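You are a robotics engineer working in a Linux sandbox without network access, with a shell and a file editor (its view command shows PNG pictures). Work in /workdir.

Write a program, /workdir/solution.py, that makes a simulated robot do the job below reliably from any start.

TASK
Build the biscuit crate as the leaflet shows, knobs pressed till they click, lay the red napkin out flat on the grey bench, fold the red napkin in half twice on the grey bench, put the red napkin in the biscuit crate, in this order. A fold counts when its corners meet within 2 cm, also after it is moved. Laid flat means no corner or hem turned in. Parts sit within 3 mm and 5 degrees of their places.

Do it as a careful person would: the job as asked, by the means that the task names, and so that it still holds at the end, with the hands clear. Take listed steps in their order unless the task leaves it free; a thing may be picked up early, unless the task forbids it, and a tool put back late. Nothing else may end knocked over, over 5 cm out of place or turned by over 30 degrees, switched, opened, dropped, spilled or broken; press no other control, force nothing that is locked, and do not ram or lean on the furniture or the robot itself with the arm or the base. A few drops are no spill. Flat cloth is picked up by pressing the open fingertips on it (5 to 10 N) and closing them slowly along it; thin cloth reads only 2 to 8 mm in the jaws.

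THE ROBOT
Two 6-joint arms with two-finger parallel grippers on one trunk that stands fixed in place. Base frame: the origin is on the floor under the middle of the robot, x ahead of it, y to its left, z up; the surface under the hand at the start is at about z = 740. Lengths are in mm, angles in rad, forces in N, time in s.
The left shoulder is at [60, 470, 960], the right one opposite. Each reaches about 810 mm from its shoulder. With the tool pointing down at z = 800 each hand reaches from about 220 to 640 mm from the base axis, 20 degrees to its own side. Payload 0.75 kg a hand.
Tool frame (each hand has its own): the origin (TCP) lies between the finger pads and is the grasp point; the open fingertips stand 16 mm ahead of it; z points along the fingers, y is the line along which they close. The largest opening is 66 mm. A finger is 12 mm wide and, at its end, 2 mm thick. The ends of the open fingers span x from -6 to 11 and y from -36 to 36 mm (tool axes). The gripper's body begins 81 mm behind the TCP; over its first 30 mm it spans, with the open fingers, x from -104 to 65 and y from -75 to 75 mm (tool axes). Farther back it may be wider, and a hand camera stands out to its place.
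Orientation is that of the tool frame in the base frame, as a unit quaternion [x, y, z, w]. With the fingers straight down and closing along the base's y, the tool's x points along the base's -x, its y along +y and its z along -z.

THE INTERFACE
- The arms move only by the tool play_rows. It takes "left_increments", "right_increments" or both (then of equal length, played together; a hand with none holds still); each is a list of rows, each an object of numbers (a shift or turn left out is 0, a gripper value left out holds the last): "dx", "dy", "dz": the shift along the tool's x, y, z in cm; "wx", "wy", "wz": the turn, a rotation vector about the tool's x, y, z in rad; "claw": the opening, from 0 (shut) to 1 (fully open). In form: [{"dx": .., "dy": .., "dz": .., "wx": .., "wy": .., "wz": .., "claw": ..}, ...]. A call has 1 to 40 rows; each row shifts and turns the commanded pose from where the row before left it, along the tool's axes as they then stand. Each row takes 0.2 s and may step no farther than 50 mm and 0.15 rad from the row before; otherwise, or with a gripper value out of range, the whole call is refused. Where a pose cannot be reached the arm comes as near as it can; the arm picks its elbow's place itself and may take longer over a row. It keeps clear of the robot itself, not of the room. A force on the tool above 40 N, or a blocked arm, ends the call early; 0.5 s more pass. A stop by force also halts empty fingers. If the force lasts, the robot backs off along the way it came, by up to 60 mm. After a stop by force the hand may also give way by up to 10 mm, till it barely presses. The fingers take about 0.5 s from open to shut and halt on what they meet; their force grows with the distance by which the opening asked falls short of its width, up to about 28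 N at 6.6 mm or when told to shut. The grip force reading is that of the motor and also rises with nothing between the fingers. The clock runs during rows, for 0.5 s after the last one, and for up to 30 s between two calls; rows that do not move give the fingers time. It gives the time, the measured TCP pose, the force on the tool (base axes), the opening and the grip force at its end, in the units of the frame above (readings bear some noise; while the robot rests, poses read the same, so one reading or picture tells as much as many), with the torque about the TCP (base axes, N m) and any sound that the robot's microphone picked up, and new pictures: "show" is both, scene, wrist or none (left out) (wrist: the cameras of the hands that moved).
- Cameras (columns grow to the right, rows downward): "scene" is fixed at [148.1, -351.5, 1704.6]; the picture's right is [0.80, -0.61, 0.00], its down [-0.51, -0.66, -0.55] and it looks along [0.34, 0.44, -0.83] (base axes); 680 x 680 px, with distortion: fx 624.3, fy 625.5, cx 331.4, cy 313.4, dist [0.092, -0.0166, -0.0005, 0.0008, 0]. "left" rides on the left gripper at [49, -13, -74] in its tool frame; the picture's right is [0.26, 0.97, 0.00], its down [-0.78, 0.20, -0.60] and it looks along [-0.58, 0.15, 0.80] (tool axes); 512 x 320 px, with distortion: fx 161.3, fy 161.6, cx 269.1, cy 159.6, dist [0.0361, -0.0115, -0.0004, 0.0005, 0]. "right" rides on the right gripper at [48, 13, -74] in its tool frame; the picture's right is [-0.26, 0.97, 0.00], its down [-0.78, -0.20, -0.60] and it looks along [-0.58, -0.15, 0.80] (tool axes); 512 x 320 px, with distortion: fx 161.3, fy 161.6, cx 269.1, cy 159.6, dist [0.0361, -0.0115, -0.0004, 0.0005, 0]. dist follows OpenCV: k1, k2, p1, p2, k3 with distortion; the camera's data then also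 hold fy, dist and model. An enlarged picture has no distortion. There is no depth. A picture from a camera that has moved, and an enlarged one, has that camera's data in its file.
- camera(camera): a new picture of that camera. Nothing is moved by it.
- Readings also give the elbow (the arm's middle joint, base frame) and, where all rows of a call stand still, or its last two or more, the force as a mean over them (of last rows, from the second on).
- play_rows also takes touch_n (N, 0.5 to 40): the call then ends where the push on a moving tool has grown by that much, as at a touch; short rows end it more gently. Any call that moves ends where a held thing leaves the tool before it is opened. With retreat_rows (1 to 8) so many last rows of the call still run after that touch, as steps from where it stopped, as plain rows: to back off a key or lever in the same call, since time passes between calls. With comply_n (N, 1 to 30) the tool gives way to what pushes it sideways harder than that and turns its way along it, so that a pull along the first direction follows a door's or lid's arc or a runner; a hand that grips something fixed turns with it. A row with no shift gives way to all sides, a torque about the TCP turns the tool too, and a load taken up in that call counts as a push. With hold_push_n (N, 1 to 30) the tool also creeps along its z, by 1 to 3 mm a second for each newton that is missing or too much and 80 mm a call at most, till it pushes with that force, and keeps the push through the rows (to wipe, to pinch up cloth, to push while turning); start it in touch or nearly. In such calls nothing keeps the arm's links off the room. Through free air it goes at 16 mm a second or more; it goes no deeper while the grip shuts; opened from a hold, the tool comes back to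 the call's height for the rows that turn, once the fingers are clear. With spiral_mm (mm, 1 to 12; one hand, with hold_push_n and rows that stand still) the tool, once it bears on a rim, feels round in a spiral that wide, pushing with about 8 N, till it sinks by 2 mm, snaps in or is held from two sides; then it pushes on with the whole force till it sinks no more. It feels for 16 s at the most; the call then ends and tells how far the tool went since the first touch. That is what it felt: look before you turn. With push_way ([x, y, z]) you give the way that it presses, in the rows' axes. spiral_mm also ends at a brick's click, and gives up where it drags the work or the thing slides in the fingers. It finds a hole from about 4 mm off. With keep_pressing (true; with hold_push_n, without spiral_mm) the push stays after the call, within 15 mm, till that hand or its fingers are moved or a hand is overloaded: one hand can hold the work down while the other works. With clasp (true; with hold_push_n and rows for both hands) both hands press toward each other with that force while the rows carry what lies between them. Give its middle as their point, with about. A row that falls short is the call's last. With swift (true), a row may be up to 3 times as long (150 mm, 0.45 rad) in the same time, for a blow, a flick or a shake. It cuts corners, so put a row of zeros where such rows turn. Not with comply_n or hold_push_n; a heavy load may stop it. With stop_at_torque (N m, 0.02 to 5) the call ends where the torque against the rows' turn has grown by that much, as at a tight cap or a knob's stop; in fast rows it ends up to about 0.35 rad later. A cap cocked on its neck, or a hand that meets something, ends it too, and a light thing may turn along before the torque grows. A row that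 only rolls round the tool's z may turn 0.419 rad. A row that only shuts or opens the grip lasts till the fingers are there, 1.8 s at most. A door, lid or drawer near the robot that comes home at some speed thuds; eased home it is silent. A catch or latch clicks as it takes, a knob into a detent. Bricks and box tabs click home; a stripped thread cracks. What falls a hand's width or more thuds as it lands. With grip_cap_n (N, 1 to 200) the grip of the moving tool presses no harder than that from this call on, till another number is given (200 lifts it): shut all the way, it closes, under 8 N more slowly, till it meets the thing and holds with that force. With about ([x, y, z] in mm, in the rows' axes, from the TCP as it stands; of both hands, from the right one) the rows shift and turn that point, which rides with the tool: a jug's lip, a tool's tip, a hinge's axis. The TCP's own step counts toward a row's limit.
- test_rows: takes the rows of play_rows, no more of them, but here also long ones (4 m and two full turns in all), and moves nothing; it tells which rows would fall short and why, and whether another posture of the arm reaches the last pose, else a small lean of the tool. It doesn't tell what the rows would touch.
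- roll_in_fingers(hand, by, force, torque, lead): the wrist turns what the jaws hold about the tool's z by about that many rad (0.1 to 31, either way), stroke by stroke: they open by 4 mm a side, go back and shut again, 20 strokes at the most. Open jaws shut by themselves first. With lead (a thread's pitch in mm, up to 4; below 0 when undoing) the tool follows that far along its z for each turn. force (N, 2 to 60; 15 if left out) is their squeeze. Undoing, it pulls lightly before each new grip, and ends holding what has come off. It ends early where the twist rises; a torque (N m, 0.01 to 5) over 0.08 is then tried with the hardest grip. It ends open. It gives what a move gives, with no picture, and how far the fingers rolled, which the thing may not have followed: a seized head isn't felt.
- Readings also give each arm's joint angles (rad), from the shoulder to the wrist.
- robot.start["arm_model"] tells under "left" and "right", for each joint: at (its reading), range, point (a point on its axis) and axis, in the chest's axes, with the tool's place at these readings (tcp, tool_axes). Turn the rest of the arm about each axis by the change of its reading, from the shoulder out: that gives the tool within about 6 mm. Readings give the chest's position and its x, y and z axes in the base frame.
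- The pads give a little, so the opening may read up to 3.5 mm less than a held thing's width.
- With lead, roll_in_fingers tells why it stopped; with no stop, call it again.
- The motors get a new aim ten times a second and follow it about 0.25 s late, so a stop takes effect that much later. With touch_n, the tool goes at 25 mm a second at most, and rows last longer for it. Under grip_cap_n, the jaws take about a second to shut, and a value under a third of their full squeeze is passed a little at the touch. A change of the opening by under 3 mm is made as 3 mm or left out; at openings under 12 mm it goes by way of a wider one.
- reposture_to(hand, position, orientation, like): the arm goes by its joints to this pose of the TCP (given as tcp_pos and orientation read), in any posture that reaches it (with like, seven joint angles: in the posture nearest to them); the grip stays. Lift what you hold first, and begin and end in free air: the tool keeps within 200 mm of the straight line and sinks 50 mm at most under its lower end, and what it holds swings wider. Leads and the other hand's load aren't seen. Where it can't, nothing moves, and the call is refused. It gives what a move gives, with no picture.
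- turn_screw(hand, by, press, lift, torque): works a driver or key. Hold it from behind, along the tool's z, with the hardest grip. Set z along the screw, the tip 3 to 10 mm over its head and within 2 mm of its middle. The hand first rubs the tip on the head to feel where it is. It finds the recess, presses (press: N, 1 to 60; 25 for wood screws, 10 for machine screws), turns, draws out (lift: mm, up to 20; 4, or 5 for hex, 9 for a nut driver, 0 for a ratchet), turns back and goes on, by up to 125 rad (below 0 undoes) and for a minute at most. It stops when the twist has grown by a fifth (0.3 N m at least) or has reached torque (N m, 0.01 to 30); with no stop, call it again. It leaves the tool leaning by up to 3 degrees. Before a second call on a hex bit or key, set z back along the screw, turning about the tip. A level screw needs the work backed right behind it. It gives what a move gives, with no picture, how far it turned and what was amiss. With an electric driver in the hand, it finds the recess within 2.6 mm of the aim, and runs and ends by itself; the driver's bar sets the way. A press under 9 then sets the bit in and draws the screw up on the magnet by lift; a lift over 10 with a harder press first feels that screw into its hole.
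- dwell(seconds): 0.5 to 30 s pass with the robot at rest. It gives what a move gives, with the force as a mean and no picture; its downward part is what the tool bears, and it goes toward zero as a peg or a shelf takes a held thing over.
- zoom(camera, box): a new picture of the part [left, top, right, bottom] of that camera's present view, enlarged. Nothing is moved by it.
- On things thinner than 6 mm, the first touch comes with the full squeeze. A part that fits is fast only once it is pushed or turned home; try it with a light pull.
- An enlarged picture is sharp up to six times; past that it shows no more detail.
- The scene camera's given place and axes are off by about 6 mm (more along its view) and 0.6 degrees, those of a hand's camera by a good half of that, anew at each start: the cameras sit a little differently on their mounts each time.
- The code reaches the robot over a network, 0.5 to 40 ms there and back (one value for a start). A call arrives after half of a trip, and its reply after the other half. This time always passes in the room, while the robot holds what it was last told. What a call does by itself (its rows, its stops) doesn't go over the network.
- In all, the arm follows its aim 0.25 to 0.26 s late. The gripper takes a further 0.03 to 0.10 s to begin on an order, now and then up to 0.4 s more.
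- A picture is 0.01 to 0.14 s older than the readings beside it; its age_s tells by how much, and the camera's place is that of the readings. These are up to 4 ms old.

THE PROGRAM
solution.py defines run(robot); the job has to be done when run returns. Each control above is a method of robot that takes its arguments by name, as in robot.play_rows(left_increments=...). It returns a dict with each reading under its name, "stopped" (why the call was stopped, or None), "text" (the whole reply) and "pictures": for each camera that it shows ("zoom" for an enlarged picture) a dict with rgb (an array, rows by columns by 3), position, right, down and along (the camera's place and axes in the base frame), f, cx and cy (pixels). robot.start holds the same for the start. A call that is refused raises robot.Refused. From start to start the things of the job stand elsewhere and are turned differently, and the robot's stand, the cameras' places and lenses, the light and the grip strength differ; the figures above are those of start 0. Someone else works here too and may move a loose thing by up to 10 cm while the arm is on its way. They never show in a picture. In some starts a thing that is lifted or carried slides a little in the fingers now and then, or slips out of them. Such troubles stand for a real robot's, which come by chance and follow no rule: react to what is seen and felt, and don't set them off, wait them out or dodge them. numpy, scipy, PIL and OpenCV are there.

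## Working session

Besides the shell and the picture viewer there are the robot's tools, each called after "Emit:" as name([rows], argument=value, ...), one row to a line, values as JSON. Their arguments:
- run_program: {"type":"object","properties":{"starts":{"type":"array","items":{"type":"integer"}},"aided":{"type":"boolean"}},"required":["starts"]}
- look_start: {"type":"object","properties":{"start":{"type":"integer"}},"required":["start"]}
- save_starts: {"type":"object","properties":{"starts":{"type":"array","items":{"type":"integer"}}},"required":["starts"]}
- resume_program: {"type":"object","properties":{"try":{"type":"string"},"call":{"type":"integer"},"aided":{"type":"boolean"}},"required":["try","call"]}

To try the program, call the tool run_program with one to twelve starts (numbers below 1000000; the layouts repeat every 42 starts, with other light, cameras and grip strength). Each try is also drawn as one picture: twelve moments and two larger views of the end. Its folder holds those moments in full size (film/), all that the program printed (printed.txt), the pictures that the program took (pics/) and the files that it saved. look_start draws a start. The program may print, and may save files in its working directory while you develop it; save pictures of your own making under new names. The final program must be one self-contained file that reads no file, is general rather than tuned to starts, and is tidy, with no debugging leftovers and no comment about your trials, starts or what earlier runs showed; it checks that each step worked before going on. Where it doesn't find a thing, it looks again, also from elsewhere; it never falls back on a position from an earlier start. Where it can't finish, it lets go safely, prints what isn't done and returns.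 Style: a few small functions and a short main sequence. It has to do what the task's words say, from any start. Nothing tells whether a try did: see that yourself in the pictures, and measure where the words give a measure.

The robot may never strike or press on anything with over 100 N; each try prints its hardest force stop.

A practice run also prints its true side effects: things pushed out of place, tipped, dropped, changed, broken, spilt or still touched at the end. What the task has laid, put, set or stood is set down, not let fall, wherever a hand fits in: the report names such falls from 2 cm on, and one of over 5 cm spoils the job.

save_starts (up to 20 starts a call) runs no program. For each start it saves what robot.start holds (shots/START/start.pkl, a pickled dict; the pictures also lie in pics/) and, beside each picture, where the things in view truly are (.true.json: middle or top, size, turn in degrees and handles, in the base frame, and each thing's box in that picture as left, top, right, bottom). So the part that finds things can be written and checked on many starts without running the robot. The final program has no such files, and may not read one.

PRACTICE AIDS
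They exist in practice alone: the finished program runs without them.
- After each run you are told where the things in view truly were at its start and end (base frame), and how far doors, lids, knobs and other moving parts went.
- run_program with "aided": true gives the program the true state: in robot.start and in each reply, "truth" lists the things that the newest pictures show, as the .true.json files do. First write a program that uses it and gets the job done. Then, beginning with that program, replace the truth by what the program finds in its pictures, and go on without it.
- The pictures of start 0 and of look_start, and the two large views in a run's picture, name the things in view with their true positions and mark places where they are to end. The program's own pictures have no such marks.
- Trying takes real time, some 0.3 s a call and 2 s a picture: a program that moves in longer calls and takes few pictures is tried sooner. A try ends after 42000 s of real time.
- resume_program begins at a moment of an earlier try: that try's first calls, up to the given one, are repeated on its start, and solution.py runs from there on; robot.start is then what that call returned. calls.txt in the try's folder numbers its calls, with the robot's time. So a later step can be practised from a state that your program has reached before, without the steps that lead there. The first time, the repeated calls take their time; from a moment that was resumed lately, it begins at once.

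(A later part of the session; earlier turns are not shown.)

```bash
cd /workdir && cat lib/a_geom.py lib/g_arm.py lib/dev.py
```

```text
import contextlib
import itertools

import cv2
import numpy as np
from scipy import ndimage
from scipy.linalg import block_diag
from scipy.optimize import least_squares
from scipy.spatial import ConvexHull
from scipy.spatial.transform import Rotation

BENCH = 740.0          # height of the bench top
TIP = 16.0             # the fingertips stand this far ahead of the TCP
OPENING = 66.0
X, Y, Z = np.eye(3)


class Failed(Exception):
    """A step did not work."""


# ---------------------------------------------------------------- geometry

def unit(v):
    v = np.asarray(v, float)
    return v / (np.linalg.norm(v, axis=-1, keepdims=True) + 1e-12)


def rotation(vector):
    return cv2.Rodrigues(np.asarray(vector, float))[0]


def turn(axis, degrees):
    return rotation(unit(axis) * np.radians(degrees))


def frame(p=(0, 0, 0), R=None):
    T = np.eye(4)
    T[:3, 3] = p
    if R is not None:
        T[:3, :3] = R
    return T


def inv(T):
    return frame(-T[:3, :3].T @ T[:3, 3], T[:3, :3].T)


def apply(T, points):
    return np.asarray(points, float) @ T[:3, :3].T + T[:3, 3]


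def shifted(T, by):
    return frame(T[:3, 3] + by, T[:3, :3])


def nudged(T, step):
    """T shifted by step[:3] and turned about its own origin by step[3:], both in base axes."""
    return frame(T[:3, 3] + step[:3], rotation(step[3:]) @ T[:3, :3])


def gap(A, B):
    """The step with which nudged() takes A to B."""
    return np.r_[B[:3, 3] - A[:3, 3], Rotation.from_matrix(B[:3, :3] @ A[:3, :3].T).as_rotvec()]


def heading(v):
    return float(np.degrees(np.arctan2(v[1], v[0])))


def wrap(degrees, period=360.0):
    return (degrees + period / 2) % period - period / 2


def level(degrees):
    return turn(Z, degrees)[:, 0]


def pointing_down(yaw=0.0, lean=0.0, toward=0.0):
    """Tool axes with the fingers down, turned by yaw, then leaning so that they point toward a heading."""
    return turn(np.cross(level(toward), Z), lean) @ turn(Z, yaw) @ np.diag([-1.0, 1.0, -1.0])


# ---------------------------------------------------------------- arms

UPPER, FOREARM, HAND, ELBOW_OFFSET = 305.85, 300.0, 199.8, 0.196
FLANGE = np.array([[0.0, 0, 1], [0, 1, 0], [-1, 0, 0]])
LIMITS = np.array([[-2.9, 2.9], [-1.7, 1.19], [0.5, 2.9], [-2.9, 2.9], [-1.65, 2.05], [-2.9, 2.9]])
SLACK = 10.0
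EASY = np.array([0, 0, 0, 0, 1.0, 0])
STIFFNESS = np.array([200, 200, 200, 60, 60, 60]) * 1e3      # N mm / rad
HAND_BOXES = (((-26, 26), (-79, 79), (-98, -70)), ((20, 69), (-35, 35), (-95, -64)),      # the hand's body in tool axes, with a margin
              ((-122, -22), (-28, 28), (-140, -88)), ((-45, 45), (-45, 45), (-250, -98)))
HAND_CORNERS = np.vstack([block(*box) for box in HAND_BOXES])
HAND_BALLS = np.array([[-87, 0, -116, 41], [-2, -26, -75, 62], [-2, 26, -75, 62], [41, 0, -86, 36], [0, 0, -172, 53]])


def links(q):
    """Elbow, wrist and tool pose at the joint angles q, from the shoulder."""
    waist = rotation(q[0] * Z)
    fore = waist @ rotation((q[1] + q[2] - np.pi / 2) * Y) @ rotation(q[3] * X)
    R = fore @ rotation(q[4] * Y) @ rotation(q[5] * X) @ FLANGE
    elbow = UPPER * waist @ [np.sin(q[1] + ELBOW_OFFSET), 0, np.cos(q[1] + ELBOW_OFFSET)]
    wrist = elbow + FOREARM * fore[:, 0]
    return elbow, wrist, frame(wrist + HAND * R[:, 2], R)


def angles(T, near):
    """Joint angles for a tool pose (from the shoulder), the wrist's as near as can be to `near`."""
    w = T[:3, 3] - HAND * T[:3, 2]
    span = np.linalg.norm(w)
    bend = np.arccos(np.clip((span ** 2 - UPPER ** 2 - FOREARM ** 2) / (2 * UPPER * FOREARM), -1, 1))
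    q = [np.arctan2(w[1], w[0]),
         np.arccos(w[2] / span) - np.arctan2(FOREARM * np.sin(bend), UPPER + FOREARM * np.cos(bend)) - ELBOW_OFFSET,
         bend + ELBOW_OFFSET]
    rest = (rotation(q[0] * Z) @ rotation((q[1] + q[2] - np.pi / 2) * Y)).T @ T[:3, :3] @ FLANGE.T
    a, b, c = np.arctan2(rest[1, 0], -rest[2, 0]), np.arccos(np.clip(rest[0, 0], -1, 1)), np.arctan2(rest[0, 1], rest[0, 2])
    wrists = [near[3:] + wrap(np.array(v) - near[3:], 2 * np.pi) for v in ((a, b, c), (a + np.pi, -b, c + np.pi))]
    return np.r_[q, min(wrists, key=lambda v: np.abs(v - near[3:]) @ [1, 1, 0.3])]


def off_trunk(q):
    """How far the hand, as balls (middle and radius), stays from the trunk and from the foot of its arm."""
    x, y, z = apply(links(q)[2], HAND_BALLS[:, :3]).T
    outside = (x - 109, z + 135), (np.hypot(x, y) - 103, z + 81), (np.hypot(x, y) - 74, z + 37)
    return (np.linalg.norm(np.maximum(outside, 0), axis=1) - HAND_BALLS[:, 3]).min()


def between_hands(A, B):
    """How far two hands, as balls, stay from each other."""
    a, b = (apply(T, HAND_BALLS[:, :3]) for T in (A, B))
    return (np.linalg.norm(a[:, None] - b, axis=-1) - HAND_BALLS[:, 3] - HAND_BALLS[:, 3:]).min()


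def lags(q):
    """How far friction and weight hold each joint back while its reading rises, and while it falls."""
    lifting = 0.65 + 0.004 * np.hypot(*links(q)[1][:2])
    return np.radians([[-0.12, 0.25, 0.0, -0.15, -0.25, -0.15], [0.12, lifting, 0.7, 0.15, 0.25, 0.15]])


def line(start, *stops, step=25.0):
    """Poses along straight lines from the start through the stops."""
    path = [start]
    for T in stops:
        A, d = path[-1], gap(path[-1], T)
        n = int(np.ceil(max(np.linalg.norm(d[:3]) / step, np.linalg.norm(d[3:]) / min(0.1, step / 150), 0.5)))
        path += [nudged(A, d * (i + 1) / n) for i in range(n)]
    return path[1:]


def stop_in(reply):
    """Why a call ended early, if it did."""
    return reply["stopped"] or ("out of reach" if "out of reach" in reply["text"] else None)


class Arm:
    """One arm. pose is where the tool truly is, goal where it was last sent, aim what the motors were told for that."""

    def __init__(self, robot, side):
        self.robot, self.side, self.camera = robot, side, Camera(robot, side)
        self.signs = np.array([-1, 1, 1, -1, 1, -1]) if side == "left" else np.ones(6)
        self.shoulder = np.add(robot.start["chest position"], robot.start["arm_model"][side]["point"][1])
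        self.errors = np.zeros(15)       # of the joints' zeros, of the shoulder's place, and of the camera's mount
        self.sightings, self.clicks = [], 0
        self.read(robot.start)
        self.goal, self.q, self.aim, self.way = self.pose, self.joints, self.told(self.joints), np.ones(6)
        self.at, self.trim = self.joints, np.zeros(6)
        self.inner = 1                   # which finger, by the tool's y, is on the side of the cloth that the hand holds
        self.wall = 618.0                # the room's left wall lies beyond this
        self.mount = inv(self.aim) @ self.camera.first.eye

    def read(self, reply):
        get = lambda name: np.array(reply[f"{self.side}_{name}"], float)
        told = frame(get("tcp_pos") - self.shoulder, Rotation.from_quat(get("orientation")).as_matrix())
        self.joints = angles(told, np.delete(get("joint angles"), 2) * self.signs)
        self.width, self.squeeze = float(get("width")), float(get("grasp_force"))
        self.force = get("wrist_force") #D
        self.stopped, self.clock = stop_in(reply), reply["clock"]
        self.clicks += any(line.startswith("heard") and ("snap" in line or "click" in line) for line in reply["text"].splitlines())

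    @property
    def pose(self):
        return self.forward(self.joints, self.errors)

    def bones(self, q):
        """Points along the upper arm, the forearm and the hand."""
        elbow, wrist, tool = links(q)
        return np.linspace([0 * Z, elbow, wrist], [elbow, wrist, tool[:3, 3]], 16, axis=1) + self.shoulder

    def told(self, q):
        return shifted(links(q)[2], self.shoulder)

    def forward(self, q, errors):
        return shifted(links(q + errors[:6])[2], self.shoulder + errors[6:9])

    def posture(self, T, near=EASY, slack=0.0):
        """The joint readings at which the tool truly is at T; None where it is out of reach.
        Plans keep a margin, of which a move may use some (slack, mm) for its corrections."""
        q = angles(shifted(T, -self.shoulder - self.errors[6:9]), near) - self.errors[:6]
        x, y, z = apply(T, HAND_CORNERS).T
        by_shelf, by_leaflet = (x > 550) & (y < -540 - slack), (y > -190) & (z < 1020) & (x > 655 + slack + 0.45 * (z - BENCH))
        clear = y.max() < self.wall + slack and not np.any(by_shelf | by_leaflet)
        within = np.all(np.abs(q - LIMITS.mean(1)) < np.ptp(LIMITS, axis=1) / 2 + 0.012 * slack)
        return q if clear and within and (x.min() > 220 or off_trunk(q) > 6 - 2 * slack) else None

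    def postures(self, path, q, slack=0.0):
        """The joint readings along a path that begins next to q; None where the arm cannot follow it."""
        found = [q]
        for T in path:
            found.append(self.posture(T, found[-1], slack))
            if found[-1] is None or np.abs(found[-1] - found[-2]).max() > 0.6:
                return None
        return found[1:]

    # the camera on the hand

    def joints_of(self, picture):
        return angles(shifted(picture.eye @ inv(self.mount), -self.shoulder), self.joints)

    def eye(self, q, errors=None):
        errors = self.errors if errors is None else errors
        return self.forward(q, errors) @ nudged(self.mount, errors[9:])

    def learn(self, q, eye):
        """Takes in where the camera was found to be at these joint readings, and works out the arm's errors anew."""
        noise = eye.doubt + np.diag(np.repeat([0.3, 0.001], 3)) ** 2
        self.sightings.append((q, eye.T, np.linalg.cholesky(np.linalg.inv(noise)).T))
        usual = np.r_[np.radians([1, 0.7, 0.7, 3, 3, 3]), 5, 5, 3, 4, 4, 4, np.radians([0.35] * 3)]
        misses = lambda x: np.concatenate([x] + [w @ gap(self.eye(q, x * usual), T) for q, T, w in self.sightings])
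        self.errors = least_squares(misses, self.errors / usual, loss="soft_l1", f_scale=3).x * usual

    # moving

    def aim_for(self, q, lead=True):
        """What to tell the motors for these readings."""
        if lead:
            moves = np.abs(q - self.at) > 0.0015
            self.way, self.at = np.where(moves, np.sign(q - self.at), self.way), np.where(moves, q, self.at)
        self.q = q
        return self.told(q - np.where(self.way > 0, *lags(q)) + self.trim)

    def aims(self, path, lead):
        postures = self.postures(path, self.q, SLACK)
        if postures is None:
            raise Failed(f"the {self.side} arm cannot reach {path[-1][:3, 3].round()}")
        return [self.aim] + [self.aim_for(q, lead) for q in postures]

    def took(self, reply, path, aims):
        """Notes a reply. After a stop the aim is about where the tool is."""
        self.read(reply)
        self.goal, self.aim = path[-1], aims[-1]
        if self.stopped:
            self.goal, self.q, self.aim, self.trim = self.pose, self.joints, self.told(self.joints - lags(self.joints).mean(0)), np.zeros(6)
        self.at = np.where(np.abs(self.joints - self.at) > 0.009, self.joints, self.at)

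    def play(self, path, width=None, lead=True, **options):
        return play({self: path}, width, lead, **options)

    def move(self, *stops, step=25.0, rest=0, **options):
        path = line(self.goal, *stops, step=step)
        return self.play(path + path[-1:] * rest, **options)

    def grip(self, width, rows=3, **options):
        self.play([self.goal] * rows, width, **options)

    def settle(self):
        """Reads the arm anew, and from now on allows for what its joints have fallen short by."""
        self.read(self.robot.dwell(seconds=0.5))
        self.trim += 0.5 * np.clip(self.q - self.joints, -0.008, 0.008)

    def relax(self, rows=2):
        """Stops pushing on whatever the tool touches."""
        self.play(line(self.goal, self.pose, step=6) + [self.pose] * rows, lead=False)

    def leaning(self, force):
        """The aim at which the tool, which rests on something, pushes on it with this force."""
        slopes = np.array([gap(links(self.q)[2], links(self.q + 1e-4 * d)[2])[:3] / 1e-4 for d in np.eye(6)])
        self.trim = slopes @ force / STIFFNESS
        return self.aim_for(self.q, False)

    def lean_on(self, force):
        aims = [self.aim] + line(self.aim, self.leaning(force), step=2.5)
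        return send({self: [self.goal]}, {self: aims + aims[-1:]})

    def rise(self, height, step=25.0):
        """Goes straight up as far as the arm can, and the rest of the way by raising its upper arm."""
        path = [self.goal] + line(self.goal, shifted(self.goal, max(height - self.goal[2, 3], 0) * Z), step=step)
        while len(path) > 1 and self.postures(path, self.q, SLACK) is None:
            path.pop()
        q = (self.postures(path, self.q, SLACK) or [self.q])[-1]
        while path[-1][2, 3] < height - 3 and q[1] > LIMITS[1, 0]:
            q = q - [0, step / 600, 0, 0, 0, 0]
            path.append(self.forward(q, self.errors))
        self.play(path[1:] or path)

    def off_wall(self, T, q):
        """A pose next to T with room for the hand to turn, and its posture; None if T has that room."""
        short = max(T[1, 3], (T[:3, 3] - HAND * T[:3, 2])[1]) + 135 - self.wall
        postures = self.postures(line(T, shifted(T, -short * Y)), q) if short > 0 else None
        return postures and (shifted(T, -short * Y), postures[-1])

    def swing(self, T, q=None):
        """Goes to T by the joints, through free air."""
        q = self.posture(T) if q is None else q
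        if q is None:
            raise Failed(f"the {self.side} arm cannot reach {T[:3, 3].round()}")
        leaving, coming = self.off_wall(self.goal, self.q), self.off_wall(T, q)
        if leaving:
            self.move(leaving[0])
        self.reposture(*(coming or (T, q)))
        if coming:
            self.move(T)

    def raised(self, q):
        """The present posture and another, with the upper arm raised so far that no part of the hand dips on the way between them."""
        ends = np.array([self.q, q])
        tips = np.array([apply(self.told(end), TIP * Z)[2] for end in ends])
        floor = min(*tips, BENCH + 165) - 18
        for _ in range(10):
            lowest = min(apply(self.told(between), np.vstack([HAND_CORNERS, TIP * Z]))[:, 2].min() for between in np.linspace(*ends, 9))
            higher = ends - np.outer(tips < floor + 90, [0, 0.025, 0, 0, 0, 0])
            if lowest > floor or any(self.posture(self.forward(end, self.errors), end, SLACK) is None for end in higher):
                break
            ends = higher
        return ends

    def reposture(self, T, q):
        """One move by the joints. Where the robot finds no way at once, the wrist is turned high over the bench."""
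        first, last = self.raised(q)
        if (first - self.q).any() or (last - q).any(): log('   raised', self.side, 100 * (self.q - first)[1], 100 * (q - last)[1]) #D
        high = lambda posture: np.r_[0.6 * self.signs[0], -0.1, 1.9, posture[3:]]
        self.by_rows(first)
        if not (self.by_joints(last) or self.by_joints(high(first)) and self.by_rows(high(last)) and self.by_joints(last)):
            raise Failed(f"the {self.side} arm finds no way to {T[:3, 3].round()}")
        if not self.stopped:
            self.by_rows(q)

    def by_rows(self, q):
        count = int(np.ceil(np.abs(q - self.q) @ [20, 20, 15, 6, 9, 4]))
        return not count or self.play([self.forward(between, self.errors) for between in np.linspace(self.q, q, count + 1)[1:]])

    def by_joints(self, q):
        before, self.trim = (self.q, self.at, self.way), np.zeros(6)
        T, aim = self.forward(q, self.errors), self.aim_for(q)
        try:
            self.took(self.robot.reposture_to(
                hand=self.side, position=aim[:3, 3].tolist(), orientation=Rotation.from_matrix(aim[:3, :3]).as_quat().tolist(),
                like=np.insert(q * self.signs, 2, 0).tolist()), [T], [aim])
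        except self.robot.Refused as reason:
            log('   REFUSED swing', self.side, self.joints, q, str(reason)[:90])
            self.q, self.at, self.way = before
            return False
        return True


def play(paths, width=None, lead=True, **options):
    """Plays a path for one arm, or equally long ones for both. True if it ran to its end."""
    return send(paths, {arm: arm.aims(path, lead) for arm, path in paths.items()}, width, **options)


def send(paths, aims, width=None, jaws=None, **options):
    count = len(next(iter(aims.values()))) - 1
    rows = {arm: [] for arm in paths}
    for i, opening in enumerate(np.broadcast_to(width, count)):
        steps = {arm: gap(poses[i], poses[i + 1]) for arm, poses in aims.items()}
        parts = int(max(max(np.linalg.norm(d[:3]) / 48, np.linalg.norm(d[3:]) / 0.145) for d in steps.values())) + 1
        for (arm, d), k in itertools.product(steps.items(), range(parts)):
            axes = nudged(aims[arm][i], d * k / parts)[:3, :3]
            row = dict(zip(("dx", "dy", "dz", "wx", "wy", "wz"), (np.r_[d[:3] @ axes / 10, d[3:] @ axes] / parts).round(7).tolist()))
            rows[arm].append(row if opening is None or jaws is not None and arm not in jaws else dict(row, claw=float(opening) / OPENING))
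    first = next(iter(paths))
    for i in range(0, len(rows[first]), 40):
        reply = first.robot.play_rows(**{arm.side + "_increments": rows[arm][i:i + 40] for arm in paths}, **options)
        if stop_in(reply):
            break
    for arm, path in paths.items():
        arm.took(reply, path, aims[arm])
    return not stop_in(reply)


import time, pickle, os
np.set_printoptions(precision=1, suppress=True, linewidth=200)
LOG = open('log.txt', 'w')
CLOCK = [0.0, 0]; SEEN = {}
def log(*a):
    print('%4.0f #%d' % tuple(CLOCK), *['%.2f' % x if isinstance(x, float) else x for x in a], file=LOG); LOG.flush()
class Spy:
    def __init__(s, robot): s.r = robot; s.start = robot.start; s.Refused = robot.Refused
    def __getattr__(s, n):
        f = getattr(s.r, n)
        def g(**k):
            CLOCK[1] += 1
            r = f(**k)
            if 'clock' in r: CLOCK[0] = r['clock']
            if P.get('jaws') and 'left_width' in r: log('      jaws', n, {a: b for a, b in k.items() if 'incr' not in a and n == 'play_rows'}, [np.round([row['claw'] * 66 for row in v if 'claw' in row][-2:], 1).tolist() for a, v in k.items() if 'incr' in a], r['left_width'], r['left_grasp_force'], '|', r['right_width'], r['right_grasp_force'])
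            for name in {t['name'] for t in r.get('truth', [])}:
                for c in [np.array(t['centre']) for t in r['truth'] if t['name'] == name and 'centre' in t and 'napkin' not in name]:
                    old = SEEN.setdefault(name, [])
                    if all(np.linalg.norm(c - o) > 12 for o in old):
                        old.append(c)
                        if c[2] < 800 and CLOCK[1] > 8: log('   TRUTH', name, c)
            if r.get('stopped'): log('   STOP', n, r['stopped'][:150])
            for l in r.get('text', '').split('\n'):
                if 'out of reach' in l: log('   SHORT', l[:200])
            for l in r.get('text', '').split('\n'):
                if 'sound' in l or 'hear' in l: log('   SOUND', l[:150])
            return r
        return g
def rep(a, tag=''):
    g = gap(a.goal, a.pose)
    log(tag, a.side[0], 'p', a.pose[:3, 3], 'err', g[:3], np.degrees(g[3:]), 'F', a.force, 'w', a.width)
def truths(robot, cam='scene'):
    return robot.camera(camera=cam).get('truth', [])
def truth(robot, name, cam='scene'):
    return [t for t in truths(robot, cam) if t['name'] == name]
def true_frame(t,z=740,dyaw=90):
    return frame([*t['centre'][:2],z],turn(Z,t['yaw']+dyaw))
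def deg(g): return np.r_[g[:3], np.degrees(g[3:])]
def draw(name, views, things, others=()):
    ims=[]
    for pic, eye in views:
        im = pic.rgb.copy()
        for t in things:
            pts,px,n,free=visible_edges(t,list(things)+[o for o in others if o not in things],pic,eye.T,False)
            for p,f in zip(px,free):
                x,y=p.astype(int); im[y:y+2,x:x+2]=(0,255,255) if f else (0,0,255)
        k=400/im.shape[0]
        ims.append(cv2.resize(im,None,fx=k,fy=k,interpolation=cv2.INTER_AREA if k<1 else cv2.INTER_CUBIC))
    cv2.imwrite('v%04d_%s.jpg' % (CLOCK[1], name), np.hstack(ims)[..., ::-1])
def checkpoint(cell, name):
    import copy
    r = cell.robot
    for o in (cell, cell.scene, *cell.arms, *[a.camera for a in cell.arms]): o.robot = None
    shapes = {id(globals()[n]): n for n in ('BASE', 'RAIL', 'RED', 'CREAM', 'GREEN', 'KNOB', 'RACK')}
    state = dict(call=CLOCK[1], end=cell.bench_end, scene_eye=cell.scene_eye, things=[(t.T, shapes[id(t.shape)], cell.built.get(t)) for t in cell.things],
                 arms=[{k: v for k, v in a.__dict__.items() if k not in ('camera', 'robot', 'holding')} for a in cell.arms], start=r.start)
    for o in (cell, cell.scene, *cell.arms, *[a.camera for a in cell.arms]): o.robot = r
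    pickle.dump(state, open('%s%d.pkl' % (name, CLOCK[1]), 'wb')); log('CHECKPOINT', name)
def restore(robot, path, call=None):
    state = pickle.load(open(path, 'rb')); now = robot.start
    robot.start = state['start']; CLOCK[1] = call or state['call']
    cell = Cell(robot); cell.scene_eye = state['scene_eye']; cell.bench_end = state.get('end', -np.inf)
    for a, d in zip(cell.arms, state['arms']): a.__dict__.update(d)
    if call:
        now = robot.dwell(seconds=0.5)
        for a in cell.arms:
            a.read(now); a.goal, a.q, a.aim, a.at, a.trim = a.pose, a.joints, a.told(a.joints), a.joints, np.zeros(6)
    for T, n, place in state['things']:
        t = Guess(T, globals()[n]); cell.things.append(t)
        if place is not None: cell.built[t] = place
        if n == 'BASE': cell.base = t
        if n == 'RACK': cell.rack = t
    return cell
def draw_look(look, middle, half, name='look', marks=()):
    h = half * 1.15; n = 330 if half > 120 else 200
    xs = middle[0] + np.linspace(h, -h, n); ys = middle[1] + np.linspace(h, -h, n)
    P = np.stack(np.broadcast_arrays(xs[:, None], ys[None, :], 741.), -1)
    im = cv2.remap(look.picture.rgb, (look.picture.project(P, look.eye) - 0.5).astype(np.float32), None, cv2.INTER_LINEAR)
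    px = lambda p: (int((middle[1] + h - p[1]) * (n - 1) / (2 * h)), int((middle[0] + h - p[0]) * (n - 1) / (2 * h)))
    for T in marks:
        if np.ndim(T) == 1: cv2.circle(im, px(T), 3, (0, 0, 255), 1)
        else:
            for d in (X, Y): cv2.line(im, px(T[:3, 3]), px(apply(T, 30 * d)), (0, 0, 255), 1)
    cv2.imwrite(('v%04d_%s.jpg' if half > 120 or PEEK[0] else 'h%04d_%s.jpg') % (CLOCK[1], name), im[..., ::-1])
    p = look.picture
    if not marks: pickle.dump(dict(rgb=p.rgb, f=p.f, centre=p.centre, eye=look.eye, white=p.white, middle=middle, half=half), open('v%04d_%s.pkl' % (CLOCK[1], name), 'wb'))
def snap(arm, at, tag, half=55):
    pic = arm.camera.shoot(arm.camera.box_round(np.asarray(at) + block([-half, half], [-half, half], [0, 25]), arm.eye(arm.joints), 0))
    cv2.imwrite('p%04d_%s.jpg' % (CLOCK[1], tag), pic.rgb[..., ::-1])
ORACLE = [None]
def gaps(robot, tag, layers=0, cam='scene'):
    t = nap(robot, tag, cam); ORACLE[0] = None
    if t:
        C = np.array(t['own_corners']); C[:, 2] = np.maximum(C[:, 2], 740)
        g = [round(float(np.linalg.norm(C[i] - C[j]))) for i, j in ((0, 1), (0, 2), (0, 3), (1, 2), (1, 3), (2, 3))]
        log('      gaps', tag, g)
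        if layers > 1 and P.get('oracle'): ORACLE[0] = (sorted(g)[1] if layers == 2 else max(g)) <= P['oracle']
def nap(robot, tag='', cam='scene'):
    if 'truth' not in robot.start: return
    r = robot.camera(camera=cam)
    if tag in ('hang2', 'end') or tag[:1] == '!': cv2.imwrite('v%04d_s_%s.jpg' % (CLOCK[1], tag), np.asarray(r['pictures'][cam]['rgb'])[..., ::-1])
    for t in r.get('truth', []):
        if 'napkin' in t['name']:
            log('   NAP', tag, np.array(t['own_corners']).astype(int).tolist(), t['lies_open'], t['top_z']); return t
PEEK = [False]; P = {}
def peek(arms, tag, half=40):
    if PEEK[0]:
        for a in arms: snap(a, stance_of(a)[:3] - 8 * Z, tag + a.side[0], half); rep(a, '    ' + tag)
def next_params():
    import json
    todo = json.load(open('/workdir/tmp/params.json')); json.dump(todo[1:], open('/workdir/tmp/params.json', 'w'))
    P.update(todo[0]); log('PARAMS', todo[0])
def zoomed(cell, at, tag, half=200):
    pic = cell.scene.shoot(cell.scene.box_round(np.asarray(at) + block([-half, half], [-half, half], [0]), cell.scene_eye, 0))
    cv2.imwrite('p%04d_%s.jpg' % (CLOCK[1], tag), pic.rgb[..., ::-1])
def trace(cell, tag):
    F = cell.base.T @ frame(FLOOR * Z, turn(Z, 45)); arm = cell.right
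    t = nap(cell.robot, tag, 'left')
    if t: log('TRACE', apply(inv(F), (arm.pose @ TIPS)[:3, 3]).round(), apply(inv(F), np.array(t['own_corners']))[[3, 0, 1, 2]].round().astype(int).tolist())
    if PEEK[0]: snap(cell.left, apply(F, [60, 0, 60]), tag, 130)
```

```bash
cd /workdir && cat lib/l_napkin.py lib/n_flat.py
```

```text
# ---------------------------------------------------------------- seeing the napkin

SIDE, CHECK, STRIPE = 327.0, 38.5, 12.0  # the napkin's side, and the pitch and width of its pale stripes
DOT = 1.5                                # mm to a pixel of the map
MAP = np.stack(np.meshgrid(np.arange(190, 730, DOT), np.arange(-700, 380, DOT), [BENCH + 1]), -1)[:, :, 0]


def weave(u, v):
    """The dye at a point, measured from the napkin's white corner: 0 is white or off the napkin, 1 is red."""
    inside = (np.minimum(u, v) > 0) & (np.maximum(u, v) < SIDE)
    return np.float32(inside * (0.5 * (u % CHECK > STRIPE) + 0.5 * (v % CHECK > STRIPE)))


def disc(radius):
    return cv2.getStructuringElement(cv2.MORPH_ELLIPSE, (2 * int(radius / DOT) + 1,) * 2)


def sample(chart, points):
    """The values of a map at a sheet of points."""
    return cv2.remap(np.float32(chart), np.float32((points[..., :2] - MAP[0, 0, :2]) / DOT), None, cv2.INTER_LINEAR)


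def patch(T, half):
    """A square sheet of points round the origin of T, one for each pixel."""
    span = np.arange(-int(half / DOT), int(half / DOT) + 1) * DOT
    return apply(T, np.stack(np.meshgrid(span, span, [0]), -1)[:, :, 0])


def unlike(dye, free, pattern, weights):
    """For each place of a pattern on a map, how much they differ where the view is free, and how much of the view is free."""
    over = lambda chart, kernel: cv2.filter2D(np.float32(chart), -1, np.float32(kernel), borderType=cv2.BORDER_CONSTANT)
    seen = np.maximum(over(free, weights), 1e-3)
    squares = over(free * dye ** 2, weights) - 2 * over(free * dye, weights * pattern) + over(free, weights * pattern ** 2)
    return np.sqrt(np.maximum(squares, 0) / seen), seen / weights.sum()


class Look:
    """The bench as it would look from straight above: its dye, where the view is free, and where the napkin is."""

    def __init__(self, things, picture, eye, floor=0.0, forearm=(), region=True):
        at = np.float32(picture.project(MAP + floor * Z, eye) - 0.5)
        flat = lambda image: cv2.remap(np.float32(image), at, None, cv2.INTER_LINEAR)
        hidden = (paint(things, lambda p: picture.project(p, eye), eye, tuple(picture.size)) >= 0) | (picture.likeness("robot") > 0.5)
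        for point in forearm:
            radius = 26 * picture.f / max(apply(inv(eye), point)[2], 50)
            hidden |= cv2.circle(np.zeros(hidden.shape, np.uint8), picture.project(point, eye).astype(int).tolist(), int(radius), 1, -1) > 0
        self.free = region & (flat(~ndimage.binary_dilation(ndimage.binary_opening(hidden, iterations=2), iterations=3)) > 0.99)
        self.warmth = flat(picture.warmth)
        wooden = ramp(picture.warmth - picture.redness, 0.11, 0.18) if floor else 0
        self.dye = flat((picture.likeness("pink") + picture.likeness("red")) * (1 - wooden)) * self.free / 2
        cloth = (self.dye > 0.25) & (cv2.dilate(np.uint8(self.dye > 0.75), disc(14)) > 0)
        labels = ndimage.label(cv2.morphologyEx(np.uint8(cloth), cv2.MORPH_CLOSE, disc(9)))[0]
        self.mask = ndimage.binary_fill_holes(labels == 1 + np.argmax(np.bincount(labels.ravel(), minlength=2)[1:]))
        self.points = MAP[self.mask]
        self.area = len(self.points) * DOT ** 2
        self.whole = self.area > 0.1 * SIDE ** 2 and np.sum(cv2.dilate(np.uint8(self.mask), disc(6)) & ~self.free) < 0.004 * len(self.points)
        self.picture, self.eye = picture, eye #D

    def outline(self):
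        pixels = max(cv2.findContours(np.uint8(self.mask), cv2.RETR_EXTERNAL, cv2.CHAIN_APPROX_NONE)[0], key=len)[:, 0]
        return ndimage.gaussian_filter1d(MAP[pixels[:, 1], pixels[:, 0]], 2, axis=0, mode="wrap")

    def rim(self):
        """Places all round the outline, each with the heading into the cloth and how well the stripes run with the outline there."""
        outline, places = self.outline(), []
        for point, way in list(zip(outline, np.roll(outline, -14, axis=0) - np.roll(outline, 14, axis=0)))[::8]:
            inward = max(heading(way) + 90, heading(way) - 90, key=lambda h: sample(self.mask, patch(frame(point + 9 * level(h)), 6)).sum())
            dye = sample(self.dye, patch(frame(point + 27 * level(inward), turn(Z, inward)), 26))
            places.append((point, inward, (dye.mean(0).var() + dye.mean(1).var()) / (dye.var() + 1e-3)))
        return places

    def corners(self):
        """The napkin's own corners that lie open on the bench, the clearest first: how unlike the pattern each is,
        and its pose (x and y along its hems)."""
        window = tuple(slice(s.start, s.stop, 2) for s in ndimage.find_objects(cv2.dilate(np.uint8(self.mask), disc(45)))[0])
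        trials = []
        for number, angle in itertools.product(range(4), range(0, 360, 4)):
            local = patch(frame(R=turn(Z, -angle)), 58)
            depth = local[..., :2].min(-1)
            weights = (depth > -13) * ramp(np.linalg.norm(local, axis=-1), 58, 30)
            uv = (local - [SIDE / 2, SIDE / 2, 0]) @ turn(Z, 90 * number).T + SIDE / 2
            pattern = cv2.GaussianBlur(weave(uv[..., 0], uv[..., 1]), (0, 0), 1.2)
            differs, seen = unlike(self.dye[window], self.free[window], pattern[::2, ::2], weights[::2, ::2])
            trials.append(np.where(seen > 0.85, differs, 1))
        least, which = np.min(trials, axis=0), np.argmin(trials, axis=0)
        best = (least < 0.2) & (least == ndimage.minimum_filter(least, int(30 / DOT)))
        found = [(float(d), frame(p, turn(Z, 4 * (k % 90)))) for d, p, k in zip(least[best], MAP[window][best], which[best])]
        return sorted(found, key=lambda corner: corner[0])

    def squares(self, least=0.55):
        """The middles of the red squares, of which at least so much is to be seen."""
        _, _, stats, middles = cv2.connectedComponentsWithStats(np.uint8(self.mask & (self.dye > 0.75)), connectivity=4)
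        share = stats[:, 4] * (DOT / (CHECK - STRIPE)) ** 2
        return MAP[0, 0, :2] + DOT * middles[(share > least) & (share < 1.45)]

    def edge(self, point, inward):
        """Where the napkin begins along a line through a point; None if it does not begin near there."""
        steps = np.arange(-36, 37.0)
        line_up = apply(frame(point, turn(Z, inward)), np.stack(np.meshgrid(steps, np.arange(-13, 14), [0]), -1)[:, :, 0])
        cloth = (2 * (sample(self.dye, line_up).mean(0) > 0.2) - 1) * (sample(self.free, line_up).mean(0) > 0.5)
        at = np.argmin(np.cumsum(cloth))
        if 8 <= at < len(steps) - 9 and cloth[at - 8:at].mean() < -0.5 < 0.5 < cloth[at + 1:at + 9].mean():
            return point + (steps[at] + 0.5) * level(inward)

    def box(self):
        """The four corners of the napkin as it lies: near right, far right, far left, near left."""
        points = np.c_[cv2.boxPoints(cv2.minAreaRect(np.float32(self.points[:, :2]))), [BENCH + 1] * 4]
        return self.trued(points[[np.argmax(points @ level(wrap(heading(points[1] - points[0]), 90) + a)) for a in (-135, -45, 45, 135)]])

    def trued(self, points):
        """Four rough corners, each moved on to the edges next to it where these are to be seen."""
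        corners = points.copy()
        for i, side in itertools.product(range(4), (-1, 1)):
            along, across = (unit(points[(i + k) % 4] - points[i]) for k in (side, -side))
            found = self.edge(points[i] + 30 * along + 8 * across, heading(across))
            corners[i] += 0 if found is None else (found - points[i]) @ across * across
        return corners


def grid_of(places):
    """Numbers the middles of red squares by row and column, from 0. Also gives the grid's two steps."""
    steps = (places[:, None] - places).reshape(-1, 2) @ [1, 1j]
    axes = turn(Z, np.degrees(np.angle((steps[np.abs(np.abs(steps) - CHECK) < 5] ** 4).sum())) / 4)[:2, :2]
    checks = places @ axes / CHECK
    numbers = np.round(checks - np.angle(np.exp(2j * np.pi * checks).sum(0)) / (2 * np.pi))
    return numbers - numbers.min(0), CHECK * axes.T


def lies_flat(look):
    """Whether all the napkin's squares are to be seen, in rows of their full length, with no corner or hem missing round them."""
    places = look.squares()
    log('   squares', len(places), 'area', look.area / SIDE ** 2)
    if len(places) != 64:
        return False
    numbers, steps = grid_of(places)
    if np.any(numbers.max(0) != 7) or len(np.unique(numbers, axis=0)) < 64:
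        return False
    rows, bends = places[np.lexsort(numbers.T)].reshape(8, 8, 2), places - numbers @ steps
    shortest = np.linalg.norm([rows[0] - rows[-1], rows[:, 0] - rows[:, -1]], axis=-1).min()

    def spread(checks):
        weights = np.exp(-2.5 * np.linalg.norm(checks[..., None, :] - numbers, axis=-1))
        return checks @ steps + weights @ bends / weights.sum(-1, keepdims=True)

    uv = np.stack(np.meshgrid(*[np.arange(-9, SIDE + 9, DOT)] * 2, indexing="ij"), -1)
    pattern, checks = weave(uv[..., 0], uv[..., 1]), (uv - (CHECK + STRIPE) / 2) / CHECK
    sheets = [sample(look.dye, spread(np.where(flips, 7 - checks, checks))) for flips in itertools.product((0, 1), repeat=2)]
    dye = min(sheets, key=lambda sheet: np.abs(sheet - pattern).mean())
    missing = cv2.distanceTransform(np.uint8((dye < 0.15) & (cv2.blur(pattern, (3, 3)) > 0.2)), cv2.DIST_L2, 5).max() * DOT
    log('   flat: ripple', float(np.ptp(bends, axis=0).max()), 'missing', float(missing), 'short', float(7 * CHECK - shortest))
    return missing < 4.4 and shortest > 7 * CHECK - 7


def look_with(cell, arm, middle, half, floor=0.0):
    """A look at a square of the bench with a hand's camera, or with the scene camera."""
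    picture, eye = cell.views([np.r_[middle[:2], BENCH] + block([-half, half], [-half, half], [0])], [arm] if arm else [], not arm)[0]
    if floor:
        cell.fit([(picture, eye)], [cell.base.expect(cell.base.T, (8, 8, 0), (0, 0, 3))], (12,) + NEAR)
        cell.place_crate(cell.base.T if cell.base.share > 0.3 else cell.base.prior)
        log('   crate in look', cell.base.share)
    things = [thing for thing in cell.things if thing is not cell.base or not floor]
    region = np.abs(apply(inv(cell.base.T), MAP)[..., :2]).max(2) < 108 if floor else MAP[..., 1] > cell.bench_end
    look = Look(things, picture, eye.T, floor, () if arm else cell.right.bones(cell.right.joints)[1], region)
    draw_look(look, middle, half)
    return look


def look_over(cell, arm, spot, half=190, floor=0.0):
    """A look from above with a free hand."""
    target = np.r_[spot[:2], BENCH]
    distance, steepest = (400, 88) if floor else (140 + half, 75)
    poses = [aimed(arm, target, distance, heading(arm.shoulder - target), elevation) for elevation in (steepest, 65, 55, 45)]
    arm.swing(next((T for T in poses if arm.posture(T) is not None), poses[-1]))
    arm.grip(OPENING, 1)
    return look_with(cell, arm, target, half, floor)


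def find_napkin(cell, near=(455, 0), half=360):
    """Looks for the napkin with the scene camera, and with the hands' cameras where that does not show all of it."""
    cell.room_over = relief(cell.things)
    clear_view(cell, near)
    looks = [look_with(cell, None, near, half)]
    for spot in ((480, -250), (620, -400), (470, 80)):
        park(*cell.arms)
        if looks[-1].whole:
            return looks[-1]
        spot = looks[-1].points.mean(0) if looks[-1].area > 0.04 * SIDE ** 2 else spot
        looks.append(look_over(cell, cell.left if spot[1] > -120 else cell.right, spot, 260))
    park(*cell.arms)
    look = max(looks, key=lambda look: look.area)
    if look.area < 0.1 * SIDE ** 2:
        raise Failed("the napkin is not to be seen")
    return look


# ---------------------------------------------------------------- laying the napkin flat

MIDDLE = np.array([450, 0, BENCH + 1])   # where the napkin is laid out and folded
SPAN = SIDE - 2 * DEPTH + 2              # how far apart the hands are when they hold the two ends of a hem


def by_corner(T):
    """The places on a corner's two hems where it can be taken, each with the heading into the cloth."""
    return [(apply(T, (DEPTH - 1) * hem), heading(T[:3, :3] @ inward)) for hem, inward in ((X, Y), (Y, X))]


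def hardship(cell, arm, hem, inners=(1, -1)):
    return footing(cell, arm, hem[0] + (DEPTH / 2 - 7) * level(hem[1]), hem[1], DEPTH + 16, inners)[0]


def take_best(cell, offers, depth=DEPTH):
    """Of offers (cost, arm, place on the napkin's edge), takes the one that is easiest. Gives the arm, or None."""
    offers = sorted(((cost + cell.chance.uniform(0, 0.7) + 5 * sum(np.linalg.norm(hem[0] - spot) < 25 for spot in cell.missed), arm, hem)
                     for cost, arm, hem in offers), key=lambda offer: offer[0])
    rated = [(cost + hardship(cell, arm, hem), arm, hem) for cost, arm, hem in offers[:24]]
    cost, arm, hem = min(rated, key=lambda offer: offer[0], default=(np.inf, None, None))
    log('take best', cost, arm and arm.side, hem)
    if cost < 9:
        taken = scoop(cell, {arm: hem}, depth) and got_hold(arm)
        cell.missed = [] if taken else cell.missed[-3:] + [hem[0]]
        return arm if taken else None


def corner_offers(corners, arms):
    return [(50 * max(differs - 0.13, 0), arm, hem) for differs, T in corners for hem in by_corner(T) for arm in arms]


def rim_offers(look, arms, away_from):
    """Places on the napkin's outline: the cheapest are those on a hem, far from a given point."""
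    rim = look.rim()
    far = np.array([np.linalg.norm(point - away_from) for point, _, _ in rim])
    return [(4.5 - 2 * hemlike + (far.max() - d) / 30, arm, (point, inward)) for (point, inward, hemlike), d in zip(rim, far) for arm in arms]


def side_offers(look, tail, arm):
    """Places on the outline of the trailed napkin, about a third of a hem's length from its end."""
    for point, inward, hemlike in look.rim():
        far = np.linalg.norm(point - tail)
        if 80 < far < 150:
            yield abs(far - 112) / 25 + 4 * (1 - hemlike), arm, (point, inward)


def trail(arm, start, end, twist=0.0):
    """Lifts the napkin till it hangs free from one hand, and lowers it on a slope from one place to another,
    so that its lowest corner lies open behind."""
    start, end, now = np.r_[start, BENCH], np.r_[end, BENCH], stance_of(arm)
    x, y, facing = min(now[0], 590), now[1], now[5] + 90 * arm.inner
    stops = [x, max(y, -400), BENCH + 200], [x, max(y, -380), BENCH + 445], [x, max(y, min(start[1], -190)), BENCH + 445]
    stances = [holding(arm, stop, facing) for stop in stops]
    arm.inner, inward = -side_of(arm), heading(start - end) + twist
    glide({arm: stances + [holding(arm, start + 445 * Z, inward)]}, 22, 5)
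    nap(arm.robot, 'hung')
    glide({arm: [holding(arm, start + k * (end - start) + up * Z, inward) for k, up in ((0.25, 385), (0.6, 270), (1, 120))]})


def put_aside(cell):
    """Sees to it that the napkin is out of the crate's way, at the far right of the bench."""
    for _ in range(8):
        look = find_napkin(cell, (480, -270))
        nap(cell.robot, 'aside')
        log('in lane', np.sum(look.points[:, 0] < 535) * DOT ** 2, look.area)
        if np.sum(look.points[:, 0] < 535) * DOT ** 2 < 300:
            return
        arm = take_best(cell, corner_offers(look.corners(), [cell.right]) + rim_offers(look, [cell.right], look.points.mean(0)))
        if arm:
            trail(arm, (632, -215), (640, -410))
            let_go(arm)
    raise Failed("the napkin is in the crate's way")


def abreast(cell):
    """How each hand's inner finger has to point for the hands to stand side by side without twisting what they hold."""
    turned = wrap(90 - heading(stance_of(cell.left) - stance_of(cell.right)))
    return {arm: np.clip(stance_of(arm)[5] + turned + 44 * side_of(arm), -146, 146) - 44 * side_of(arm) + 90 * arm.inner for arm in cell.arms}


def hands_apart(cell):
    return np.linalg.norm((stance_of(cell.left) - stance_of(cell.right))[:3])


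def draw_out(cell, span, unsure=None):
    """Hangs the napkin from both hands in front of the bench, and draws it on to the bench over the edge, which wipes it open.
    A hand that may have either hem of its corner is turned toward the other hand."""
    inwards = {arm: -75 * side_of(arm) if arm is unsure else inward for arm, inward in abreast(cell).items()}
    route = lambda *stops: {arm: [holding(arm, [x, side_of(arm) * span / 2, BENCH + up], inward) for x, up in stops] for arm, inward in inwards.items()}
    log('lay out', span, [round(wrap(v)) for v in inwards.values()])
    back_off(cell.arms, 130)
    glide(route((380, 345), (210, 345)), 24, 2)
    nap(cell.robot, 'hang2')
    glide(route((210, 150), (260, 80)), 18)
    glide(route((400, 45), (540, 34), (602, 24)))


def lay_out(cell, span=SPAN, unsure=None):
    draw_out(cell, span, unsure)
    roll_out(cell.arms, 0, 24, 32)


def by_the_tail(cell, other):
    """With the hem beside the opposite corner in the other hand, the napkin hangs with a neighbouring corner lowest.
    Drawn out, it shows that corner, and the other hand takes it. False if no corner lies open there."""
    log('span')
    draw_out(cell, min(hands_apart(cell) + 8, 300))
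    nap(cell.robot, 'tri')
    let_go(other)
    for _ in range(2):
        look = look_over(cell, other, (400, 0))
        apex = look.points[np.argmin(look.points[:, 0])]
        near = [(differs, T) for differs, T in look.corners() if T[0, 3] < min(apex[0] + 45, 450)]
        log('apex', apex, [(round(d, 2), T[:2, 3].round()) for d, T in near])
        if take_best(cell, corner_offers(near, [other]) + (rim_offers(look, [other], apex + 400 * X) if apex[0] < 410 else [])):
            return True
    return False


def next_corner(cell, holder):
    """With one corner in a hand, trails the napkin over the bench and gets a neighbouring corner into the other hand.
    Where the first hand turns out to hold no corner, the other takes over by the trailing end. Gives the hand that was first, or None."""
    for _ in range(7):
        other, side = cell.other(holder), side_of(holder)
        park(other)
        trail(holder, (320, -150 * side), (575, 205 * side), cell.chance.uniform(-40, 40))
        nap(cell.robot, 'kite')
        look, head = look_over(cell, other, (420, -20 * side), 210), stance_of(holder)[:3] * [1, 1, 0] + BENCH * Z
        if look.area < 0.1 * SIDE ** 2 or np.linalg.norm(look.points - head, axis=1).min() > 130:
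            break
        tail = look.points[np.argmax((look.points - head) @ [-0.6, -0.8 * side, 0])]
        length, corners = np.linalg.norm(tail - head), [(c, np.linalg.norm(c[1][:3, 3] - head)) for c in look.corners()]
        flanks = [c for c, far in corners if c[0] < 0.165 and 170 < far < min(length - 70, 275)]
        log('KITE', length, tail, [(round(c[0], 2), round(far)) for c, far in corners], 'flanks', len(flanks), 'hems', 1)
        if length <= 335:
            offers = corner_offers([c for c, far in corners if far > 170], [other]) + rim_offers(look, [other], head + 100 * Z)
            if not any(take_best(cell, offers) for _ in range(2)):
                break
            let_go(holder)
            holder = other
        elif take_best(cell, corner_offers(flanks, [other])) or take_best(cell, side_offers(look, tail, other)) and by_the_tail(cell, other):
            return holder
    let_go(holder)


def pluck_up(cell, look, floor=0.0):
    """Pinches the napkin somewhere well inside its outline. Gives the arm, or None."""
    inside = MAP[cv2.erode(np.uint8(look.mask), disc(22)) > 0]
    spot = cell.chance.choice(inside if len(inside) else look.points)
    arm = cell.left if spot[1] > 0 else cell.right
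    return arm if pluck(cell, arm, spot, floor) and got_hold(arm) else None


def hem_hold(cell, arm, inner, look, corners, end, toward, inward):
    """Where a hand takes a hem by one end: next to a corner that lies open, or else well away from it.
    Gives a cost, whether it is next to the corner, and the place."""
    outline = look.outline()
    ways = [(4.0, False, (outline[np.argmin(np.linalg.norm(outline - end - 80 * unit(toward - end), axis=1))], inward))]
    for differs, T in corners:
        if np.linalg.norm(T[:3, 3] - end) < 50 and abs(wrap(heading(T[:, 0]) - inward, 90)) < 25:
            ways += [(25 * max(differs - 0.12, 0) + abs(wrap(hold[1] - inward)) / 90, True, hold) for hold in by_corner(T)]
    return min(((cost + hardship(cell, arm, hold, [inner]), at_corner, hold) for cost, at_corner, hold in ways), key=lambda way: way[0])


def lay_anew(cell, look):
    """Takes a napkin that lies fairly open by its near or its far hem, and lays it out again."""
    box, corners, offers = look.box(), look.corners(), []
    for ends, inners in itertools.product((box[[3, 0]], box[[2, 1]]), ((-1, 1), (1, 1), (-1, -1))):
        inward = heading(box.mean(0) - ends.mean(0))
        costs, at_corners, holds = zip(*(hem_hold(cell, arm, inner, look, corners, *pair, inward)
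                                         for arm, inner, pair in zip(cell.arms, inners, (ends, ends[::-1]))))
        if np.linalg.norm(holds[0][0] - holds[1][0]) > (218 if sum(inners) else 166):
            offers.append((sum(costs) + cell.chance.uniform(0, 2), all(at_corners), holds, inners))
    cost, by_corners, holds, inners = min(offers, key=lambda offer: offer[0], default=(np.inf, False, None, None))
    log('take hem', cost, by_corners, holds, inners, [round(o[0], 1) for o in offers], [(round(d, 2), T[:2, 3].round()) for d, T in corners])
    if cost < 16 and scoop(cell, dict(zip(cell.arms, holds)), inners=dict(zip(cell.arms, inners))) and got_hold(*cell.arms):
        lay_out(cell, SPAN if by_corners else hands_apart(cell) + 6)


def open_up(cell, look):
    """Gets two neighbouring corners of a crumpled or folded napkin into the hands, and lays it out."""
    holder = take_best(cell, corner_offers(look.corners(), cell.arms) + rim_offers(look, cell.arms, look.points.mean(0)))
    holder = holder or pluck_up(cell, look)
    holder = holder and next_corner(cell, holder)
    if holder:
        lay_out(cell, unsure=holder)


def in_place(corners):
    """Whether the napkin lies about square to the robot, where both hands can take it by the middle."""
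    return np.all(np.abs(corners.mean(0) - MIDDLE)[:2] < 40) and abs(heading(corners[1] - corners[0])) < 14


def smooth(cell, corners):
    """Strokes the corners of the open napkin down, two at a time."""
    for pair in (corners[[3, 0]], corners[[2, 1]]):
        stances = {}
        for arm, corner in zip(cell.arms, pair):
            _, stance, arm.inner = footing(cell, arm, corner, heading(corners.mean(0) - corner), 0)
            stances.update({} if stance is None else {arm: stance})
        if stances:
            stroke(stances)


def lay_flat(cell):
    """Works on the napkin, however it lies, till it is flat. Gives its corners."""
    near = (520, -150)
    while cell.has_time():
        look, near = find_napkin(cell, near), MIDDLE
        nap(cell.robot, 'round')
        if len(look.squares()) > 61 and in_place(look.box()):
            lies_flat(look) #D
            smooth(cell, look.box())
            look = find_napkin(cell, MIDDLE)
            nap(cell.robot, 'smooth')
            if lies_flat(look) and in_place(look.box()):
                checkpoint(cell, 'flat')
                return look.box()
        cell.layings = (cell.layings + 1) % 6 if look.area > 0.62 * SIDE ** 2 else 0
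        (lay_anew if cell.layings else open_up)(cell, look)
    raise Failed("the napkin is not laid flat")
```

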